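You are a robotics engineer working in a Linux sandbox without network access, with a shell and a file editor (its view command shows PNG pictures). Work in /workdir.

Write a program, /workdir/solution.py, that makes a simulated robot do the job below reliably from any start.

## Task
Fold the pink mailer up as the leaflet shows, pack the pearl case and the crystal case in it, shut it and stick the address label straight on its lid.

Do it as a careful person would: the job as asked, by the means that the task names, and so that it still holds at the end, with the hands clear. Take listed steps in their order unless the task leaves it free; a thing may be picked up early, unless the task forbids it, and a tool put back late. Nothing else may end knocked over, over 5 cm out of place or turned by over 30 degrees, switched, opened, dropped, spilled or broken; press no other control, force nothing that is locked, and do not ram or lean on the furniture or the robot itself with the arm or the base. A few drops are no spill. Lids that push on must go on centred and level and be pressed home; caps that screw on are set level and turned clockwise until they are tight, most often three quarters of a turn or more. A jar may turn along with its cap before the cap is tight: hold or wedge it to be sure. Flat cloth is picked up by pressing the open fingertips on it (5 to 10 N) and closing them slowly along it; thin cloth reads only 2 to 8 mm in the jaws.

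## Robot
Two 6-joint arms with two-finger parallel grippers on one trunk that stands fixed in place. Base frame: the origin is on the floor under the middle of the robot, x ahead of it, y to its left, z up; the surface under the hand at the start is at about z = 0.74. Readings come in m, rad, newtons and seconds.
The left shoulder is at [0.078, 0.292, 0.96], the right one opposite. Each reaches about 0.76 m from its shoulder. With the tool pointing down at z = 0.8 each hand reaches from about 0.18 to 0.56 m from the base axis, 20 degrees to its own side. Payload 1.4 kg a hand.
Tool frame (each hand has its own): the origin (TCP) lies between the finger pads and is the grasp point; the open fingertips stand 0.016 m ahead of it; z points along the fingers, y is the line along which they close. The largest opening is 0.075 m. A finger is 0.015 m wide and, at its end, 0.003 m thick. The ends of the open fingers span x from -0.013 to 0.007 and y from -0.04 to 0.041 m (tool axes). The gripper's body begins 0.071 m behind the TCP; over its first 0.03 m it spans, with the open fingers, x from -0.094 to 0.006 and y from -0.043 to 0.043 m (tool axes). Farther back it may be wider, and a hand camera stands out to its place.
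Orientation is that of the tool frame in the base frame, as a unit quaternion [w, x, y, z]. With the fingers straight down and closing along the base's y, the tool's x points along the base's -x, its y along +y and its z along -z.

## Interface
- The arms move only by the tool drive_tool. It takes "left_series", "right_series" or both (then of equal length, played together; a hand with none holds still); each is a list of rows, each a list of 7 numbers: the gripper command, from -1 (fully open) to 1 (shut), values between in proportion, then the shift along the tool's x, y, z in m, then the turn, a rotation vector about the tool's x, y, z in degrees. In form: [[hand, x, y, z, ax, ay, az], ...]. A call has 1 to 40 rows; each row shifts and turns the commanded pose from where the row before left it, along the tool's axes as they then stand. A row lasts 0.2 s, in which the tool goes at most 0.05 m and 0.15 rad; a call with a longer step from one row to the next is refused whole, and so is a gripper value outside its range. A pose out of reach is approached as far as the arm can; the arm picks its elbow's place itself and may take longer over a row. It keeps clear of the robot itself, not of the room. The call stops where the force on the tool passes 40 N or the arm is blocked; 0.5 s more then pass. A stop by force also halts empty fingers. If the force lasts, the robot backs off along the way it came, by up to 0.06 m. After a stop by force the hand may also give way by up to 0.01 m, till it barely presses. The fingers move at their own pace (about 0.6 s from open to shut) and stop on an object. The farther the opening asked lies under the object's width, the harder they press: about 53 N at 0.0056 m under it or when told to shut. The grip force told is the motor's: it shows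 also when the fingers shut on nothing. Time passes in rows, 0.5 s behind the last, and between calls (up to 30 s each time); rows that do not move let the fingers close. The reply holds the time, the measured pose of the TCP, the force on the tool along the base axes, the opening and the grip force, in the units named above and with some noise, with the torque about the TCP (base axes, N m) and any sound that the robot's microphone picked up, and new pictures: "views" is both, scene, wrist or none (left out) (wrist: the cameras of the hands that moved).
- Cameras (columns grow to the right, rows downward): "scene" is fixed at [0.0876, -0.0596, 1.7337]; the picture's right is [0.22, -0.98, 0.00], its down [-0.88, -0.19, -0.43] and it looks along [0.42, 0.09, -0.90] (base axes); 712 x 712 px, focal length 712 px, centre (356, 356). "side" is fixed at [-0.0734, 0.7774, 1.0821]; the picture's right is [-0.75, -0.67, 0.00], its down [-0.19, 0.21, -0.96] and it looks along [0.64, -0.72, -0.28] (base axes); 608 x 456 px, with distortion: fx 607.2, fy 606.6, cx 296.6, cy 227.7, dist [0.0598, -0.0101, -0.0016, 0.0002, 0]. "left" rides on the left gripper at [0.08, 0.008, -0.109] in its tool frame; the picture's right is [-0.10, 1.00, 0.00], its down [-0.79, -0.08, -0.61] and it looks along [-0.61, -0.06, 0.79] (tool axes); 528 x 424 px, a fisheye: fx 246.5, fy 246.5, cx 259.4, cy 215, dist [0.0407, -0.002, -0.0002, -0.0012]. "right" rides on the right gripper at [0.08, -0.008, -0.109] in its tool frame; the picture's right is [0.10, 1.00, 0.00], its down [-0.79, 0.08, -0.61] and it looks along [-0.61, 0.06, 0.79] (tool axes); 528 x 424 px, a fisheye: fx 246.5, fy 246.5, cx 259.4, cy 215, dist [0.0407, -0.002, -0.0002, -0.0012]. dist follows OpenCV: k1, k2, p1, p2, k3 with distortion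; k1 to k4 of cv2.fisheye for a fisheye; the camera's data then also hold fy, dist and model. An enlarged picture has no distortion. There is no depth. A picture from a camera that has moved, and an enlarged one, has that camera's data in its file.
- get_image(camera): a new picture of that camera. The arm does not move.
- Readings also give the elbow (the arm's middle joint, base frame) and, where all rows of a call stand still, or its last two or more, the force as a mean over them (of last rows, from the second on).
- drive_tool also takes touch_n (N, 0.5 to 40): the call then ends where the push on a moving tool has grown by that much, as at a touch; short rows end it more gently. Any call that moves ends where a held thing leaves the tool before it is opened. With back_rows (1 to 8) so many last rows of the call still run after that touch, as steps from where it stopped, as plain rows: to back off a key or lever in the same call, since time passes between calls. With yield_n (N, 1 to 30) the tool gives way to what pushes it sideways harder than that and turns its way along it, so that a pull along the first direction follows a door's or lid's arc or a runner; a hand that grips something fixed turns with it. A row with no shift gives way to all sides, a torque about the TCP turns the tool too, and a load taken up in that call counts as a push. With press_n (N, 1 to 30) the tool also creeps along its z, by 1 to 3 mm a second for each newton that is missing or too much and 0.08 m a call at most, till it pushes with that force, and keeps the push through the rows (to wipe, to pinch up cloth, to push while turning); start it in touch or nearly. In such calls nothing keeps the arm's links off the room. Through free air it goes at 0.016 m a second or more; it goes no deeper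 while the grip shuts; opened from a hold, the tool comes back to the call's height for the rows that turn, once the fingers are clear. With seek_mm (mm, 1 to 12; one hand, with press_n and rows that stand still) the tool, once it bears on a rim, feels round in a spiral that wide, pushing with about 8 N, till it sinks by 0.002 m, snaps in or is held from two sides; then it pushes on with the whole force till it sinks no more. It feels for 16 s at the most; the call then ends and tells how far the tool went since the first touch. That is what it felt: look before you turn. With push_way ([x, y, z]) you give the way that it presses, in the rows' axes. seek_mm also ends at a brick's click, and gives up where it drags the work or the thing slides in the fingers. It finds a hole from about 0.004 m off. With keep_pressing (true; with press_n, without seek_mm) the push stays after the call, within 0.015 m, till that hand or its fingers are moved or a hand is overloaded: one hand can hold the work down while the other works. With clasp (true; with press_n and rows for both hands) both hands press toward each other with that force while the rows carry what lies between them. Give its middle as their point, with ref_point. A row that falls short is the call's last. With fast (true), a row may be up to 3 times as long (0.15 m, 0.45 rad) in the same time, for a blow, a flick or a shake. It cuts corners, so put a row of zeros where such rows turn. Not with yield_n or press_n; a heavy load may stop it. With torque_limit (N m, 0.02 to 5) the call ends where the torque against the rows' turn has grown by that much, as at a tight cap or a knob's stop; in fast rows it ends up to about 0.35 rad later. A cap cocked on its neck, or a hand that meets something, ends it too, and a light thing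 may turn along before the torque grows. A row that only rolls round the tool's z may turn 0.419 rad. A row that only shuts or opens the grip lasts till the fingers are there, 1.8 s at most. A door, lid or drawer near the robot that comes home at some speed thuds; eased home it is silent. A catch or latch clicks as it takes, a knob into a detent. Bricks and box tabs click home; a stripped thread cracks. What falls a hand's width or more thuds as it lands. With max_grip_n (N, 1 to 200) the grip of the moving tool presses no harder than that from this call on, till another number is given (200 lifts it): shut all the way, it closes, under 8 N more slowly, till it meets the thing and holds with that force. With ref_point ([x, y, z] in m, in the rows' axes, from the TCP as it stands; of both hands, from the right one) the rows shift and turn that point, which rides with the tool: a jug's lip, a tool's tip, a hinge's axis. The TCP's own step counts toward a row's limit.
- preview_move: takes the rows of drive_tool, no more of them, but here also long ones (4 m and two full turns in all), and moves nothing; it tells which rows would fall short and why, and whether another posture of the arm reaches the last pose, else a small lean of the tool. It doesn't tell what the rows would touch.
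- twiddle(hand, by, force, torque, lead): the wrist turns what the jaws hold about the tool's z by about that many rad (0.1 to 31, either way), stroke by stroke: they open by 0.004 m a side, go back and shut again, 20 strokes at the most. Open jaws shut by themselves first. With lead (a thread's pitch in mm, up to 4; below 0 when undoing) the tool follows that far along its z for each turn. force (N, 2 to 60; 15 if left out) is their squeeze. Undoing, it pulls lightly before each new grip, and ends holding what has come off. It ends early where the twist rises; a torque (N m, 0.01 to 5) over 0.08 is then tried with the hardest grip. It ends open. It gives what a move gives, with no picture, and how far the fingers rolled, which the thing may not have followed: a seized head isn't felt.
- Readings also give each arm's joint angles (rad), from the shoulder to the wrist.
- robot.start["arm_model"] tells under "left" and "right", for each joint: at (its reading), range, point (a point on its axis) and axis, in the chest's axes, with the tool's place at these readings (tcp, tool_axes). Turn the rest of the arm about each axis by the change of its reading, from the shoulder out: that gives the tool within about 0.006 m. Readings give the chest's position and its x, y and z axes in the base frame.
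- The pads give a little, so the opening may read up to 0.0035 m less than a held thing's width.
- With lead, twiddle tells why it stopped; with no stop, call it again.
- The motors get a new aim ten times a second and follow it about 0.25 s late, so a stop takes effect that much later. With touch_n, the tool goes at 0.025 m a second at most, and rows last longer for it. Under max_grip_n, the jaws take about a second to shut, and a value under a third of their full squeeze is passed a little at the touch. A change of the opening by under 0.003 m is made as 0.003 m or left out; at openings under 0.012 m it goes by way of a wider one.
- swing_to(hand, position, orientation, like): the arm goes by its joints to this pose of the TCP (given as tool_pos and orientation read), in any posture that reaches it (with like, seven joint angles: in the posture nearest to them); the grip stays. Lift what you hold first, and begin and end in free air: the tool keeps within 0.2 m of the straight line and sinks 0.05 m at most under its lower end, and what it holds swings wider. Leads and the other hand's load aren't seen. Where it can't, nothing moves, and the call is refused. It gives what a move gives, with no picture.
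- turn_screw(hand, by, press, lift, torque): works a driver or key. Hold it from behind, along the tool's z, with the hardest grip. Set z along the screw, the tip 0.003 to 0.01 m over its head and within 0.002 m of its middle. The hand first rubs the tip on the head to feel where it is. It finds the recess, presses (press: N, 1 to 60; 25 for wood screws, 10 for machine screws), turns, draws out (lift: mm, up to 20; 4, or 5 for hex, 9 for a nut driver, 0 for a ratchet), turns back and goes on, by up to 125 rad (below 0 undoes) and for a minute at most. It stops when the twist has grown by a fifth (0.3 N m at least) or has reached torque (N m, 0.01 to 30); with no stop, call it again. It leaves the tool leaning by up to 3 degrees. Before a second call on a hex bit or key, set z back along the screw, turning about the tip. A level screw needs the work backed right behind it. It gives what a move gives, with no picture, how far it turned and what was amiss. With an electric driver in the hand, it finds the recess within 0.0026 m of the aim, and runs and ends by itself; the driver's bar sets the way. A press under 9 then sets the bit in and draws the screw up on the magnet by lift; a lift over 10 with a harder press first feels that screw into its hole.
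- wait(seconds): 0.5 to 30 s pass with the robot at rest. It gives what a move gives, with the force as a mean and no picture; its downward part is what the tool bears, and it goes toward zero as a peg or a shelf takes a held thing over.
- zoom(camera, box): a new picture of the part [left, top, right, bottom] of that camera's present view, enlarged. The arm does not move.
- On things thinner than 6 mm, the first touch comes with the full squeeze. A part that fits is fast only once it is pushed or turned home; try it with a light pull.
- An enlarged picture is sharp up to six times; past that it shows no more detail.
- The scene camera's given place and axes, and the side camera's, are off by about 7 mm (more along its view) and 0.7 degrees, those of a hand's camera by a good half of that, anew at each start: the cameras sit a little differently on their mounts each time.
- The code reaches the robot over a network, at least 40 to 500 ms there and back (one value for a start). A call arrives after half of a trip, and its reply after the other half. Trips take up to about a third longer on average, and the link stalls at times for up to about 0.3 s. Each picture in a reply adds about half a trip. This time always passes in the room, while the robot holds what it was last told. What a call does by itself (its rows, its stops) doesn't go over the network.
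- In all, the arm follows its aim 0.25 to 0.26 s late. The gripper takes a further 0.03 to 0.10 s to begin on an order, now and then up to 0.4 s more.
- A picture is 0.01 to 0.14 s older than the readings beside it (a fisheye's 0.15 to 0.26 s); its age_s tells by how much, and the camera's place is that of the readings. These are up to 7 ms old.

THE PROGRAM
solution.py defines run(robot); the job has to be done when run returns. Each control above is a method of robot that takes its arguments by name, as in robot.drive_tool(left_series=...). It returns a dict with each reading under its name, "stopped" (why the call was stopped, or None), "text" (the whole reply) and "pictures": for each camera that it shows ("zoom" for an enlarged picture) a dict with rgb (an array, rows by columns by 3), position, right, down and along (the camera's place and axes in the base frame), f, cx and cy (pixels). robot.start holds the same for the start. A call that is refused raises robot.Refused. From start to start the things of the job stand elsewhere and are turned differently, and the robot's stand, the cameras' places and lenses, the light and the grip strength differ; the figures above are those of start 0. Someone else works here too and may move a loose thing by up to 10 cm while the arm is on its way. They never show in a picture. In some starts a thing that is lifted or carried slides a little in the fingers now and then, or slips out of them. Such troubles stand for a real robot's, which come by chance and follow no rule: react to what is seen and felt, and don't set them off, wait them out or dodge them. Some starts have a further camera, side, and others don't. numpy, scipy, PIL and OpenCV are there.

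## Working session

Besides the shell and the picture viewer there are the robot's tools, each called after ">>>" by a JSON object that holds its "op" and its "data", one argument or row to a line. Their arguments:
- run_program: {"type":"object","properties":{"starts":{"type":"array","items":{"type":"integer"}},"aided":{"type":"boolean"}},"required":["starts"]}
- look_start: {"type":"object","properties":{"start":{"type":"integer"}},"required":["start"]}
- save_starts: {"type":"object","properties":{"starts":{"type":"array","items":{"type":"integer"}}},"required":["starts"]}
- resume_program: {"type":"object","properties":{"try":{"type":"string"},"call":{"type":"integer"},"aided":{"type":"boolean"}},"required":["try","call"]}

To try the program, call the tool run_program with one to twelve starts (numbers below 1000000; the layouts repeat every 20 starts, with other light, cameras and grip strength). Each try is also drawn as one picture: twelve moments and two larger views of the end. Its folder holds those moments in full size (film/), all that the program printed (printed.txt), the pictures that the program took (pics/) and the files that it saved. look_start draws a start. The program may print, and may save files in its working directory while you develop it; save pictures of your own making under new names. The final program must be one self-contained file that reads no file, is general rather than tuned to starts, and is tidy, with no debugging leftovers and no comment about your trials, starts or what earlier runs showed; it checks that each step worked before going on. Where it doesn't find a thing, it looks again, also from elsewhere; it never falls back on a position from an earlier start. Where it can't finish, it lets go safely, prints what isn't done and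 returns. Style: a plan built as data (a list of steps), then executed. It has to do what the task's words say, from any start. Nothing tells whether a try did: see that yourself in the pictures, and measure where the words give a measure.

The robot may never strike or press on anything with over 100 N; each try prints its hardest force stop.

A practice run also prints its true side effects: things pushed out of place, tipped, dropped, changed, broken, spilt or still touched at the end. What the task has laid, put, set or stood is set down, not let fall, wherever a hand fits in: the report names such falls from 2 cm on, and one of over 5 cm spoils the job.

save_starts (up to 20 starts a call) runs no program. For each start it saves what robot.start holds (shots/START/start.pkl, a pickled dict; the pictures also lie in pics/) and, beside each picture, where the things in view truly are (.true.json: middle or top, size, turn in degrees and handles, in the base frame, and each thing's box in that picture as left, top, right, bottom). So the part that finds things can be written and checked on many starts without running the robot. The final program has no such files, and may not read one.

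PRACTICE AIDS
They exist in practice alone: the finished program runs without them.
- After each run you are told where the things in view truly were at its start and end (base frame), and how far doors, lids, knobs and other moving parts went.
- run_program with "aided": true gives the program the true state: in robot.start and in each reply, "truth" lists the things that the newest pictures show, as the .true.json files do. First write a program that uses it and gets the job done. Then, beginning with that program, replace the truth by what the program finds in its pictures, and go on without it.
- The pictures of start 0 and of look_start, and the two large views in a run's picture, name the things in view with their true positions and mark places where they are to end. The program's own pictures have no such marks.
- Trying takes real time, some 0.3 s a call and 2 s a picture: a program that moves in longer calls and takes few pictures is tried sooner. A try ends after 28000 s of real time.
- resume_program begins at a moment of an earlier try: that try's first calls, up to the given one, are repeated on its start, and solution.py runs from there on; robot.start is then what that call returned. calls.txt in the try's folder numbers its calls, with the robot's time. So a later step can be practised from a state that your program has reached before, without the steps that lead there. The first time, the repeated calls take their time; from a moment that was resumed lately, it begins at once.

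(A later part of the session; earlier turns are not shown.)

```bash
cd /workdir/dev && ls && wc -l *.py && cat bld dry lg
```

```text
a_core.py
an1.py
an10.py
an2.py
an3.py
an4.py
an5.py
an6.py
an7.py
an8.py
an9.py
b_rig.py
bld
c_flat.py
cal.pkl
clr.py
d_cal.py
dry
e1.py
e2.py
e3.py
e4.py
e_card.py
lg
lib0.py
mk
mont
off.py
p_job.py
rect.py
s15.pkl
t_beam.py
t_d.py
t_d2.py
t_d3.py
t_dl.py
t_find.py
t_fr.py
t_kin.py
t_lay.py
t_lean.py
t_n.py
t_n2.py
t_r2.py
t_reach.py
t_tip.py
vis0.py
x1.py
x10.py
x11.py
x2.py
x3.py
x4.py
x5.py
x6.py
x7.py
x8.py
x9.py
x_base.py
x_lib.py.txt
y_dev.py
   225 a_core.py
    44 an1.py
    11 an10.py
    26 an2.py
    28 an3.py
    16 an4.py
    45 an5.py
    66 an6.py
     5 an7.py
    26 an8.py
    22 an9.py
   152 b_rig.py
   130 c_flat.py
    47 clr.py
   131 d_cal.py
    22 e1.py
    15 e2.py
    38 e3.py
    13 e4.py
    46 e_card.py
    92 lib0.py
     7 off.py
    27 p_job.py
    19 rect.py
    15 t_beam.py
    23 t_d.py
    15 t_d2.py
     6 t_d3.py
    12 t_dl.py
     6 t_find.py
    15 t_fr.py
     9 t_kin.py
    18 t_lay.py
    12 t_lean.py
    22 t_n.py
     7 t_n2.py
     9 t_r2.py
     4 t_reach.py
     8 t_tip.py
    84 vis0.py
    15 x1.py
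    82 x10.py
     2 x11.py
    27 x2.py
    29 x3.py
    36 x4.py
    16 x5.py
    22 x6.py
    36 x7.py
    48 x8.py
    69 x9.py
   116 x_base.py
    66 y_dev.py
  2082 total
#!/usr/bin/env python3
"""bld [-r RUN STEP] [-s STOP] extra.py ... : build dev solution from parts ([a-x]_*.py) + extras; prints the resume call"""
import sys,glob,os,pickle,base64,zlib,py_compile,re
os.chdir('/workdir/dev'); a=sys.argv[1:]; res='None'; stop=99
while a and a[0] in('-r','-s'):
    if a[0]=='-r':
        run=glob.glob('/workdir/runs/'+a[1]+'*')[0]; raw=open(f'{run}/ck_{int(a[2]):02d}.pkl','rb').read(); res=repr(base64.b64encode(zlib.compress(raw)).decode())
        print('resume: try',os.path.basename(run),'call',pickle.loads(raw)[2]); a=a[3:]
    else: stop=int(a[1]); a=a[2:]
parts=[f for f in sorted(glob.glob('[a-s]_*.py'))]
src=''.join(open(f).read() for f in parts+['y_dev.py']+a)+f'\nSTOP={stop}\nRESUME={res}\n'
compile(src,'solution.py','exec'); open('/workdir/solution.py','w').write(src); print('built',len(src))
#!/usr/bin/env python3
"""dry [layout]: run solution.py (built with -r) against a mock robot that tracks perfectly"""
import sys,os,pickle,copy,json,glob,numpy as np,zlib,base64
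from scipy.spatial.transform import Rotation as Ro
os.makedirs('/tmp/dry',exist_ok=True); os.chdir('/tmp/dry'); os.system('rm -f /tmp/dry/*')
G={'__name__':'sol'}; exec(compile(open('/workdir/solution.py').read(),'solution.py','exec'),G)
L=int(sys.argv[1]) if len(sys.argv)>1 else 15
S=pickle.load(open(f'/workdir/shots/{L}/start.pkl','rb'))
class M:
    class Refused(Exception): pass
    def __init__(s):
        s.start=dict(S); s.r={k:v for k,v in S.items() if k!='pictures'}
        if G['RESUME']: s.r.update(pickle.loads(zlib.decompress(base64.b64decode(G['RESUME'])))[0]['rig']['reading'])
        s.r['truth']=[dict(name='pink mailer',centre=[0.27,0.02,0.74],yaw=-90,tilt=0)]
    def rep(s,**k): return dict(s.r,text='',stopped=None,**k)
    def drive_tool(s,**k):
        for h in('left','right'):
            if h+'_series' not in k: continue
            w,x,y,z=s.r[h+'_orientation']; R=Ro.from_quat([x,y,z,w]).as_matrix(); p=np.array(s.r[h+'_tool_pos'])
            assert len(k[h+'_series'])<=40
            for row in k[h+'_series']:
                assert np.linalg.norm(row[1:4])<=0.05 and np.linalg.norm(row[4:])<=8.59,row
                p=p+R@row[1:4]; R=R@Ro.from_rotvec(row[4:],degrees=True).as_matrix()
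            x,y,z,w=Ro.from_matrix(R).as_quat(); s.r[h+'_orientation']=[w,x,y,z]; s.r[h+'_tool_pos']=list(p); s.r[h+'_finger_gap']=(1-row[0])*0.0375
        return s.rep(pictures={})
    def get_image(s,camera): return s.rep(pictures={camera:S['pictures'][camera]})
    def zoom(s,camera,box): return s.rep(pictures={'zoom':S['pictures'][camera]})
    def swing_to(s,hand,position,orientation,like=None): s.r[hand+'_orientation']=orientation; s.r[hand+'_tool_pos']=position; return s.rep()
    def wait(s,seconds): return s.rep()
    def preview_move(s,**k): return s.rep()
G['DRY']=True
G['run'](M()); t=open('log.txt').read(); print(t[t.index('Traceback'):][-900:] if 'Traceback' in t else 'dry ok'); 
#!/bin/bash
# lg [RUN] : print log of newest (or named) run
d=$( [ -n "$1" ] && ls -d /workdir/runs/$1* | head -1 || ls -dt /workdir/runs/* | head -1); echo $d; cut -c1-${W:-230} $d/log.txt
```

```bash
cd /workdir/dev && cat a_core.py b_rig.py
```

```text
"""Fold the pink mailer, pack the two cases in it, shut it and label it."""
import re
from collections import namedtuple

import cv2
import numpy as np
from scipy.optimize import least_squares
from scipy.spatial.transform import Rotation

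HANDS = ('left', 'right')
TABLE = 0.74
UP = np.array([0.0, 0.0, 1.0])
DOWN = np.diag([-1.0, 1.0, -1.0])
TIP = np.array([0.001, 0.0, 0.016])         # middle of the fingers' ends, tool frame
OPENING = 0.075
GIVE = (0.017, 0.04, 0.085, 0.137)          # sag of shoulder, elbow and wrist joints, rad per m of the hand's overhang
SERVO = 1 / np.array([300, 300, 300, 16, 16, 10])                   # how far a joint's reading gives, rad per N m
FLEX = np.array([0.0017, 0.0017, 0.004, 0.0085, 0.0137, 0.0137])    # and how far it gives unread


class Trouble(Exception):
    """A step that could not be done."""


# ---------------------------------------------------------------- small geometry

def rot(vector):
    return cv2.Rodrigues(np.asarray(vector, float))[0]


def rotvec(matrix):
    return Rotation.from_matrix(matrix).as_rotvec()


def turn(axis, degrees):
    return rot(np.radians(degrees) * np.asarray(axis, float))


def unit(vector):
    vector = np.asarray(vector, float)
    return vector / (np.linalg.norm(vector, axis=-1, keepdims=True) + 1e-12)


def heading(degrees):
    return np.array([np.cos(np.radians(degrees)), np.sin(np.radians(degrees)), 0.0])


def wrap(degrees, period=360.0):
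    return (degrees + period / 2) % period - period / 2


def stance(body, tilt=0.0, lean=0.0):
    """Fingers down with the gripper's body toward `body`, then its back end tilted toward `lean`."""
    return turn(heading(lean + 90), tilt) @ turn(UP, body) @ DOWN


def orthonormal(matrix):
    u, _, v = np.linalg.svd(matrix)
    return u @ v


# ---------------------------------------------------------------- arms

class Arm:
    """Closed-form kinematics of one arm, with the joint offsets found by calibration.

    A posture is (azimuth, upper arm's slope, forearm's slope, wrist's slope, side tilt, roll).
    """

    def __init__(self, model, chest):
        used = [0, 1, 3, 4, 5, 6]
        points = np.array(model['point'])[used] + chest
        axes = unit(np.array(model['axis'])[used])
        tool = orthonormal(np.array(model['tool_axes']).T)
        tcp = np.array(model['tcp']) + chest
        self.foot = np.r_[points[0, :2], points[1, 2]]
        wrist = points[5] + axes[5] * ((points[4] - points[5]) @ axes[5])
        self.lengths = np.linalg.norm(np.diff([self.foot, *points[1:4], wrist], axis=0), axis=1)
        self.hand = tool.T @ (tcp + tool @ TIP - wrist)
        self.home = self.posture(tcp + tool @ TIP, tool)
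        across = heading(np.degrees(self.home[0]) + 90)
        pitch = -np.sign(axes[1:4] @ across)
        slopes = np.diag([np.sign(axes[0, 2]), 0, 0, 0, 0, np.sign(axes[5] @ tool[:, 2])])
        slopes[1:4, 1:4] = np.tril(np.ones((3, 3))) * pitch
        tilted = turn(axes[4], 1.0) @ tool
        slopes[4, 4] = np.sign(self.posture(wrist + tilted @ self.hand, tilted)[4] - self.home[4])
        self.to_joints = np.linalg.inv(slopes)
        self.at = np.array(model['at'])[used]
        self.range = np.array(model['range'])[used]
        self.offsets, self.lean = np.zeros(6), np.eye(3)
        self.stated = self.mount = None     # the hand camera's place and axes in the tool frame: as given, as found

    def chain(self, posture):
        """Shoulder, elbow, wrist joint, wrist centre, fingertip, and the tool's axes."""
        g = np.asarray(posture, float)
        c, s = np.cos(g)[..., None], np.sin(g)[..., None]
        out = np.concatenate([c[..., 0, :], s[..., 0, :], 0 * c[..., 0, :]], -1)
        across = np.cross(UP, out)
        points = [self.foot + self.lengths[0] * out]
        for i in (1, 2, 3):
            along = c[..., i, :] * out + s[..., i, :] * UP
            points.append(points[-1] + self.lengths[i] * along)
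        z = c[..., 4, :] * along + s[..., 4, :] * across
        x0 = s[..., 3, :] * out - c[..., 3, :] * UP
        x = c[..., 5, :] * x0 + s[..., 5, :] * np.cross(z, x0)
        axes = np.stack([x, np.cross(z, x), z], -1)
        return points + [points[-1] + axes @ self.hand], axes

    def pose(self, posture):
        points, axes = self.chain(posture)
        return points[-1], axes

    def posture(self, tip, axes):
        """The posture for a fingertip pose; NaN where the arm is too short."""
        wrist = tip - axes @ self.hand - self.foot
        out = unit(wrist * [1, 1, 0])
        z = axes[..., 2]
        slope = np.arctan2(z[..., 2], (z * out).sum(-1))
        tilt = np.arcsin(np.clip((z * np.cross(UP, out)).sum(-1), -1, 1))
        x0 = np.sin(slope)[..., None] * out - np.cos(slope)[..., None] * UP
        roll = np.arctan2((axes[..., 0] * np.cross(z, x0)).sum(-1), (axes[..., 0] * x0).sum(-1))
        r0, upper, fore, link = self.lengths
        r = (wrist * out).sum(-1) - r0 - link * np.cos(slope)
        h = wrist[..., 2] - link * np.sin(slope)
        d = np.hypot(r, h)
        with np.errstate(invalid='ignore'):
            first = np.arctan2(h, r) + np.arccos((upper ** 2 + d ** 2 - fore ** 2) / (2 * upper * d))
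            second = np.arctan2(h, r) - np.arccos((fore ** 2 + d ** 2 - upper ** 2) / (2 * fore * d))
        return np.stack([np.arctan2(out[..., 1], out[..., 0]), first, second, slope, tilt, roll], -1)

    def margin(self, tip, axes):
        """How far (rad) the joints are from their ends at this true pose; negative if out of reach."""
        joints = self.at + (self.read_at(tip, axes) - self.home) @ self.to_joints.T
        room = np.minimum(joints - self.range[:, 0], self.range[:, 1] - joints)
        return np.nan_to_num(room, nan=-1.0).min(-1)

    def error(self, posture):
        """How far the true posture is from the one read: the offsets, and the sag under the hand's weight."""
        points, axes = self.chain(posture)
        centre = points[-1] + axes @ [-0.01, 0, -0.11]
        out = unit((points[0] - self.foot) * [1, 1, 0])
        pitch = np.cumsum([-give * ((centre - points[i]) * out).sum(-1) for i, give in enumerate(GIVE[:3])], 0)
        side = GIVE[3] * np.cross(centre - points[3], -UP) * np.cross(unit(points[3] - points[2]), np.cross(UP, out))
        return self.offsets + np.stack([0 * pitch[0], *pitch, side.sum(-1), 0 * pitch[0]], -1)

    def pose_at(self, posture):
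        """The true fingertip pose when this posture is read."""
        tip, axes = self.pose(posture + self.error(posture))
        return self.foot + (tip - self.foot) @ self.lean.T, self.lean @ axes

    def read_at(self, tip, axes):
        """The posture that is read at this true fingertip pose."""
        posture = self.posture(self.foot + (tip - self.foot) @ self.lean, self.lean.T @ axes)
        return posture - self.error(posture - self.error(posture))

    def give(self, posture, push, softness):
        """How far the posture gives when the fingertip pushes with this force and torque."""
        (tip, axes), (tips, turned) = self.pose(posture), self.pose(posture + 1e-5 * np.eye(6))
        slopes = np.c_[tips - tip, rotvec(turned @ axes.T)] / 1e-5
        to_posture = np.linalg.inv(self.to_joints)
        return to_posture @ (softness * (to_posture.T @ slopes @ push))

    def true(self, tip, axes):
        return self.pose_at(self.posture(tip, axes))

    def tool_under(self, view):
        """The fingertip pose that was read when this hand's camera took the view."""
        axes = view.axes @ self.stated[1].T
        return view.position - axes @ self.stated[0], axes

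    def correct(self, view):
        """Put this hand's view where the camera truly was."""
        tip, axes = self.true(*self.tool_under(view))
        view.position, view.axes = tip + axes @ self.mount[0], axes @ self.mount[1]
        return view


# ---------------------------------------------------------------- cameras

class View:
    """A picture with its camera's pose and lens."""

    def __init__(self, picture):
        self.rgb = picture['rgb']
        self.position = np.array(picture['position'], float)
        self.axes = orthonormal(np.array([picture['right'], picture['down'], picture['along']], float).T)
        self.focal = np.array([picture['f'], picture.get('fy', picture['f'])], float)
        self.centre = np.array([picture['cx'], picture['cy']], float)
        self.model = picture.get('model')
        self.dist = picture.get('dist')

    def lens(self, local):
        """Pixels of points that are given in the camera's frame."""
        if self.model == 'fisheye':
            radius = np.hypot(local[..., 0], local[..., 1])
            angle = np.arctan2(radius, local[..., 2])
            bent = angle * (1 + sum(k * angle ** (2 * i + 2) for i, k in enumerate(self.dist)))
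            flat = local[..., :2] * (bent / np.maximum(radius, 1e-9))[..., None]
        else:
            flat = local[..., :2] / np.maximum(local[..., 2:], 1e-3)
            if self.model:
                k1, k2, p1, p2, k3 = self.dist
                a, b = flat[..., 0], flat[..., 1]
                r2 = np.minimum(a * a + b * b, 1.5)
                gain = 1 + k1 * r2 + k2 * r2 ** 2 + k3 * r2 ** 3
                flat = np.stack([a * gain + 2 * p1 * a * b + p2 * (r2 + 2 * a * a),
                                 b * gain + p1 * (r2 + 2 * b * b) + 2 * p2 * a * b], -1)
        return flat * self.focal + self.centre

    def project(self, points):
        return self.lens((np.asarray(points) - self.position) @ self.axes)

    def sample(self, image, pixels):
        flat = np.clip(pixels - 0.5, -9, 9999).astype(np.float32)
        return cv2.remap(image, flat[..., 0], flat[..., 1], cv2.INTER_LINEAR, borderValue=0)

    def inside(self, pixels, border=4):
        size = np.array(self.rgb.shape[1::-1])
        return ((pixels > border) & (pixels < size - border)).all(-1)

    def plan(self, centre, half, pixel, height):
        """The picture as seen from straight above on a level plane; rows go along x, columns along y."""
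        steps = np.arange(-half, half + pixel / 2, pixel)
        grid = np.stack(np.broadcast_arrays(centre[0] + steps[:, None], centre[1] + steps[None], height), -1)
        return self.sample(self.rgb, self.project(grid)), grid


# ---------------------------------------------------------------- moving the arms

Aim = namedtuple('Aim', 'tip axes gap push', defaults=(None,) * 4)
FREE = np.zeros(6)


def push(force, lever=(0, 0, 0)):
    """Force and torque at the fingertips' middle for a force that acts this far from it."""
    return np.r_[force, np.cross(lever, force)]


class Rig:
    """Moves the fingertips through true poses and keeps track of the commands."""

    def __init__(self, robot):
        self.robot = robot
        self.reading = {}
        self.note(robot.start)
        chest = np.array([0.0, 0.0, robot.start['chest position'][2]])
        self.arms = {h: Arm(robot.start['arm_model'][h], chest) for h in HANDS}
        self.aim, self.command, self.trim, self.adrift = {}, {}, {}, set()
        for h, arm in self.arms.items():
            view, (tip, axes) = View(robot.start['pictures'][h]), self.read(h)
            arm.stated = arm.mount = (axes.T @ (view.position - tip), axes.T @ view.axes)
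            self.restart(h, self.gap(h))

    def note(self, reply):
        self.reading.update({k: v for k, v in reply.items() if k != 'pictures'})
        return reply

    def restart(self, hand, gap):
        """Take the hand's present pose as its aim, as the robot does after a stop."""
        self.command[hand], self.trim[hand] = self.read(hand), np.zeros(6)
        self.aim[hand] = Aim(*self.where(hand), gap, FREE)
        self.adrift.add(hand)

    def read(self, hand):
        w, x, y, z = self.reading[hand + '_orientation']
        axes = Rotation.from_quat([x, y, z, w]).as_matrix()
        return np.array(self.reading[hand + '_tool_pos']) + axes @ TIP, axes

    def where(self, hand):
        return self.arms[hand].true(*self.read(hand))

    def gap(self, hand):
        return self.reading[hand + '_finger_gap']

    def force(self, hand):
        return np.array(self.reading[hand + '_ft_force'])

    def sweep(self, frames, step, swing):
        """One aim a row for each hand that the frames name."""
        hands = [h for h in HANDS if any(h in frame for frame in frames)]
        now = {h: self.aim[h] for h in hands}
        tracks = {h: [] for h in hands}
        for frame in frames:
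            goals = {h: Aim(*(old if new is None else new for old, new in zip(now[h], Aim(*frame.get(h, ())))))
                     for h in hands}
            legs = {h: (goal.tip - now[h].tip, rotvec(goal.axes @ now[h].axes.T), goal.push - now[h].push)
                    for h, goal in goals.items()}
            count = int(np.ceil(max([frame.get('rows', 1)] + [
                np.linalg.norm(part) / most - 1e-6
                for leg in legs.values() for part, most in zip(leg, (frame.get('step', step), swing, 6.0))])))
            for h, (shift, spin, rise) in legs.items():
                tracks[h] += [Aim(now[h].tip + shift * t, rot(spin * t) @ now[h].axes, goals[h].gap, now[h].push + rise * t)
                              for t in np.arange(1, count + 1) / count]
            now = goals
        return tracks

    def play(self, frames, step=0.03, swing=0.11, rest=0, carrying=False, **options):
        """Run key frames, each {hand: Aim}; what is None or left out stays as it is. Returns why it stopped early."""
        tracks = self.sweep(list(frames) + ([{'rows': rest}] if rest else []), step, swing)
        for h, track in tracks.items():
            if self.arms[h].margin(np.array([t.tip for t in track]), np.array([t.axes for t in track])).min() < 0.004:
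                raise Trouble(f'a pose lies out of the {h} arm\'s reach')
        while any(tracks.values()):
            before = dict(self.aim)
            series = {h + '_series': self.rows(h, track[:40]) for h, track in tracks.items()}
            reply = self.note(self.robot.drive_tool(**series, **options))
            stop = reply['stopped'] or ('approached as far as' in reply['text'] and 'fell short')
            if not stop:
                tracks = {h: track[40:] for h, track in tracks.items()}
                continue
            for h in HANDS if reply['stopped'] else [h for h in tracks if h + ' hand out of reach' in reply['text']]:
                self.restart(h, self.aim[h].gap)
            row = re.search(r'stopped in row (\d+)', reply['text'])
            if carrying or not row or 'held thing left' not in reply['text']:
                return stop
            done, count = int(row[1]), max(map(len, tracks.values()))
            tracks = {h: ([before[h]] + tracks.get(h, [before[h]] * count))[done - 1:] for h in HANDS}
        return None

    def settle(self, *hands, within=0.0006):
        """Make up for what the joints' friction leaves of the last move."""
        for _ in range(3):
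            off = [h for h in hands if np.linalg.norm(self.where(h)[0] - self.aim[h].tip) > within]
            if not off:
                return
            for h in off:
                arm = self.arms[h]
                lag = arm.read_at(*self.aim[h][:2]) - arm.posture(*self.read(h))
                self.trim[h] = np.clip(self.trim[h] + lag, -0.04, 0.04)
            self.play([{h: Aim() for h in off}], rest=2)

    def arc(self, hand, tip, axes):
        """Poses on the way to a pose when all joints turn evenly."""
        arm = self.arms[hand]
        begin, end = arm.posture(*self.aim[hand][:2]), arm.posture(np.asarray(tip, float), axes)
        if np.isnan(end).any():
            raise Trouble(f'a pose lies out of the {hand} arm\'s reach')
        count = int(np.abs(end - begin).max() / 0.09) + 1
        return list(zip(*arm.pose(begin + np.linspace(0, 1, count + 1)[1:, None] * (end - begin))))

    def travel(self, goals, rest=0):
        """Swing hands through free air to their aims."""
        ways = {h: [Aim(*pose, Aim(*goal).gap, FREE) for pose in self.arc(h, *goal[:2])] for h, goal in goals.items()}
        frames = [{h: way[i] for h, way in ways.items() if i < len(way)} for i in range(max(map(len, ways.values())))]
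        self.trim.update({h: np.zeros(6) for h in goals})
        stop = self.play(frames, step=0.04, swing=0.12, rest=rest)
        if stop:
            raise Trouble(f'a hand was held up on its way: {stop}')
        for h in self.adrift & set(goals):
            self.anchor(h)

    def anchor(self, hand):
        """Give the hand its present command anew as an absolute pose, since a stop leaves it unknown."""
        tip, axes = self.command[hand]
        x, y, z, w = Rotation.from_matrix(axes).as_quat().tolist()
        self.note(self.robot.swing_to(hand=hand, position=(tip - axes @ TIP).tolist(), orientation=[w, x, y, z],
                                      like=list(self.reading[hand + '_joint angles'])))
        self.adrift.discard(hand)

    def rows(self, hand, track):
        arm, rows = self.arms[hand], []
        for aim in track:
            posture = arm.read_at(aim.tip, aim.axes)
            tip, axes = arm.pose(posture + self.trim[hand] + arm.give(posture, aim.push, SERVO + FLEX))
            old_tip, old_axes = self.command[hand]
            shift = old_axes.T @ (tip - axes @ TIP - old_tip + old_axes @ TIP)
            grip = np.clip(1 - 2 * aim.gap / OPENING, -1, 1)
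            rows.append([float(v) for v in (grip, *shift, *np.degrees(rotvec(old_axes.T @ axes)))])
            self.command[hand], self.aim[hand] = (tip, axes), aim
        return rows

    def picture(self, camera):
        return View(self.robot.get_image(camera=camera)['pictures'][camera])

    def enlarge(self, camera, pixel, half):
        box = [int(round(v)) for v in (*(pixel - half), *(pixel + half))]
        return View(self.robot.zoom(camera=camera, box=box)['pictures']['zoom'])
```

```bash
cd /workdir/dev && cat e_card.py p_job.py y_dev.py x11.py
```

```text
# ---------------------------------------------------------------- the mailer as hinged panels

def cut_panels():
    """Each panel's parent, a point on its crease, the way it runs from there when flat, and its outline (mm)."""
    def band(half, near, far):
        return [(-half, near), (half, near), (half, far), (-half, far)]

    def both(half):
        return [tuple(p) for p in mirrored(half) * 1000]

    panels = {'base': (None, (0, 0), (0, 0), band(92, -52.4, 52.4)),
              'front': ('base', (0, -52.4), (0, -1), both(NOTCH + [(89.4, -106.3), (89.4, -52.4)])),
              'back': ('base', (0, 52.4), (0, 1), band(89.4, 52.4, 106.4)),
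              'lid': ('back', (0, 106.4), (0, 1), band(82.4, 106.4, 207.3)),
              'tuck': ('lid', (0, 207.3), (0, 1), both(TUCK))}
    parts = [('front ear', 'front', 89.4, [(x, -y) for x, y in EAR]), ('back ear', 'back', 89.4, EAR),
             ('wing', 'lid', 82.4, WING), ('outer', 'base', 92, [(92, -53), (146.6, -53), (146.6, 53), (92, 53)]),
             ('top', 'outer', 146.6, [(146.6, -49.7), (152.4, -49.7), (152.4, 49.7), (146.6, 49.7)]),
             ('inner', 'top', 152.4, [(152.4, -49.7), (204.7, -46.6), (204.7, 46.6), (152.4, 49.7)])]
    for side, way in (('left', -1), ('right', 1)):
        for name, parent, crease, outline in parts:
            panels[f'{side} {name}'] = (parent if parent in panels else f'{side} {parent}', (way * crease, 0), (way, 0),
                                        [(way * x, y) for x, y in outline])
    return panels


PANELS = cut_panels()
PIVOT = 0.8     # height of the creases' axes over the table, mm


def fold(angles):
    """Turn and shift (mm) that take each panel from the flat blank to its place at these crease angles."""
    moves = {'base': (np.eye(3), np.zeros(3))}
    for name, (parent, crease, way, _) in list(PANELS.items())[1:]:
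        spin, point = turn(np.cross([*way, 0], UP), angles.get(name, 0.0)), np.array([*crease, PIVOT])
        axes, shift = moves[parent]
        moves[name] = (axes @ spin, axes @ (point - spin @ point) + shift)
    return moves


def on_panel(name, point, angles):
    """Where a point of the flat blank (mm) lies when it is folded."""
    axes, shift = fold(angles)[name]
    return axes @ point + shift


# ---------------------------------------------------------------- the job

class Job:
    """What is known about the robot and the things."""

    def __init__(self, robot):
        self.rig = Rig(robot)
        self.fixed = {name: None for name in robot.start['pictures'] if name not in HANDS}
        self.pose = None

    def at(self, x, y, z=0.0):
        """A point given in mm in the mailer's frame."""
        origin, axes = placed(self.pose)
        return origin + axes @ np.array([x, y, z]) / 1000

    def aim(self, point, axes, gap=0.0, finger=(0, 0, 0), force=(0, 0, 0)):
        """An aim given in the mailer's frame and in mm; with `finger`, the point is for the fingertip on that side."""
        frame = placed(self.pose)[1]
        offset = frame @ axes[:, 1] * np.sign(axes[:, 1] @ finger) * gap / 2000
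        return Aim(self.at(*point) - offset, frame @ axes, gap / 1000, push(frame @ force, offset))


def pointing(body, tilt=0.0, lean=0.0):
    """A stance in the mailer's frame; its directions are counted from the mailer's y, toward its left."""
    return stance(body + 90, tilt, lean + 90)

# ================================================================ dev harness
import pickle, os, traceback, sys, base64, zlib
np.set_printoptions(precision=4,suppress=True,linewidth=220)
SHOW=['.']; _LOG=[None]; _P=[None]
def log(*a):
    if _LOG[0] is None: _LOG[0]=open('log.txt','a')
    print(f'[{_P[0].n if _P[0] else 0}]',*a,file=_LOG[0],flush=True)
class Proxy:
    def __init__(s,r,n=0): s.r=r; s.n=n; s.start=r.start; s.Refused=r.Refused; s.T={}; s.last=r.start; s.eat(r.start)
    def eat(s,rep):
        s.T={t['name'].replace('pink mailer ',''):t for t in rep.get('truth',[])}; s.last=rep
    def __getattr__(s,k):
        f=getattr(s.r,k)
        def g(**kw):
            s.n+=1; rep=f(**kw); s.eat(rep)
            extra=[l for l in rep['text'].split('\n') if l and not l.startswith(('left_','right_','time','chest','left joints','right joints','stops so far'))]
            if k=='drive_tool' and (extra or rep['stopped']): log('  !!',str(extra)[:200])
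            return rep
        return g
def short(n): return ''.join(w[0] for w in n.split())
def truth(tag=''):
    T=_P[0].T; m=T.get('pink mailer')
    log('   T',tag,m and (m['centre'],m['yaw'],m['tilt']),' '.join(f"{short(n)}={t['now']:.0f}" for n,t in sorted(T.items()) if 'now' in t and abs(t['now'])>0.5))
def state(job,hand,tag=''):
    o,a=placed(job.pose); p,R=job.rig.where(hand); c=job.rig.aim[hand].tip
    log('   S',tag,hand,'at',np.round(a.T@(p-o)*1000,1),'aim',np.round(a.T@(c-o)*1000,1),'F',np.round(a.T@job.rig.force(hand),1),'gap',job.rig.reading[hand+'_finger_gap'])
def both(job,tag=''):
    o,a=placed(job.pose); T=_P[0].T; m=T.get('pink mailer'); out=[]
    for h in HANDS:
        p,R=job.rig.where(h); f=lambda v,n=0:','.join(f'{x:.{n}f}' for x in v)
        if np.linalg.norm(p-o)<0.33: out.append(f"{h[0].upper()} {f(a.T@(p-o)*1000)} e {f(a.T@(p-job.rig.aim[h].tip)*1000)} F {f(a.T@job.rig.force(h),1)} g{job.rig.gap(h)*1000:.0f}")
    log(tag,'|',' | '.join(out),'|',m and f"box {f(a.T@(np.array(m['centre'])-o)*1000)} {m['yaw']-job.pose[2]:.0f} t{m['tilt']}",' '.join(f"{short(n)}={t['now']:.0f}" for n,t in sorted(T.items()) if 'now' in t and abs(t['now'])>1.5 and re.search(SHOW[0],short(n))))
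def cheat(job):
    if globals().get('DRY'): return
    m=_P[0].T['pink mailer']; job.pose=np.array([*m['centre'][:2],m['yaw']])
def peek(job,point=(0,0,30),half=0.13,cam='side'):
    o,a=placed(job.pose); P=o+a@np.array(point)/1000; v=job.dev_cams[cam]
    return job.rig.enlarge(cam,v.project(P),half*v.focal[0]/np.linalg.norm(P-v.position))
def dump(job,i):
    r=job.rig.robot; job.rig.robot=None
    pickle.dump((job.__dict__|{'rig':job.rig.__dict__|{'arms':{h:a.__dict__ for h,a in job.rig.arms.items()},'aim':{h:tuple(a) for h,a in job.rig.aim.items()}},'dev_cams':{k:v.__dict__|{'rgb':v.rgb[:1,:1]} for k,v in job.dev_cams.items()}},i,r.n),open(f'ck_{i:02d}.pkl','wb')); job.rig.robot=r
def make(cls,d): o=cls.__new__(cls); o.__dict__.update(d); return o
REC=[]
_play=Rig.play
def _rec(s,*a,**k):
    r=_play(s,*a,**k)
    for h in HANDS: REC.append((h,s.arms[h].posture(*s.command[h]),s.arms[h].posture(*s.read(h)),s.force(h),k.get('rest',0),_P[0].n))
    return r
Rig.play=_rec
def run(robot):
    first=0
    if RESUME:
        d,first,n=pickle.loads(zlib.decompress(base64.b64decode(RESUME))); _P[0]=robot=Proxy(robot,n)
        job=make(Job,d); job.rig=make(Rig,d['rig']); job.rig.arms={h:make(Arm,a) for h,a in d['rig']['arms'].items()}; job.rig.robot=robot; job.rig.__dict__.setdefault('adrift',set(HANDS)); job.rig.aim={h:Aim(*a) for h,a in job.rig.aim.items()}
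        job.dev_cams={k:make(View,v) for k,v in d['dev_cams'].items()}
    else:
        _P[0]=robot=Proxy(robot); job=Job(robot); job.dev_cams={k:View(p) for k,p in robot.start['pictures'].items()}
    try:
        for i,(name,fn,*args) in enumerate(PLAN):
            if i<first: continue
            if i>=STOP: break
            log('=== step',i,name); fn(job,*args); truth('end'); dump(job,i+1)
    except Exception:
        t=traceback.format_exc().split('\n'); log('Traceback',' < '.join(l.strip()[18:] for l in t[::-1] if l.startswith('  File'))[:150],t[-2])
    pickle.dump(REC,open('rec.pkl','wb'))
PLAN=[('cal',calibrate),('drag',drags,(0.322,0.0,-90)),('inner',inner),('ear',back_ear,'left'),('ear',back_ear,'right'),('drag',drags,(0.365,0.0,-90)),('front',front),('ear',front_ear,'right'),('ear',front_ear,'left'),('back',back),('side',side,'left'),('swap',swap),('side',side,'right'),('free',free)]
SHOW[0]='^r(ow|wt|iw|.e)|^[bf]w'
```

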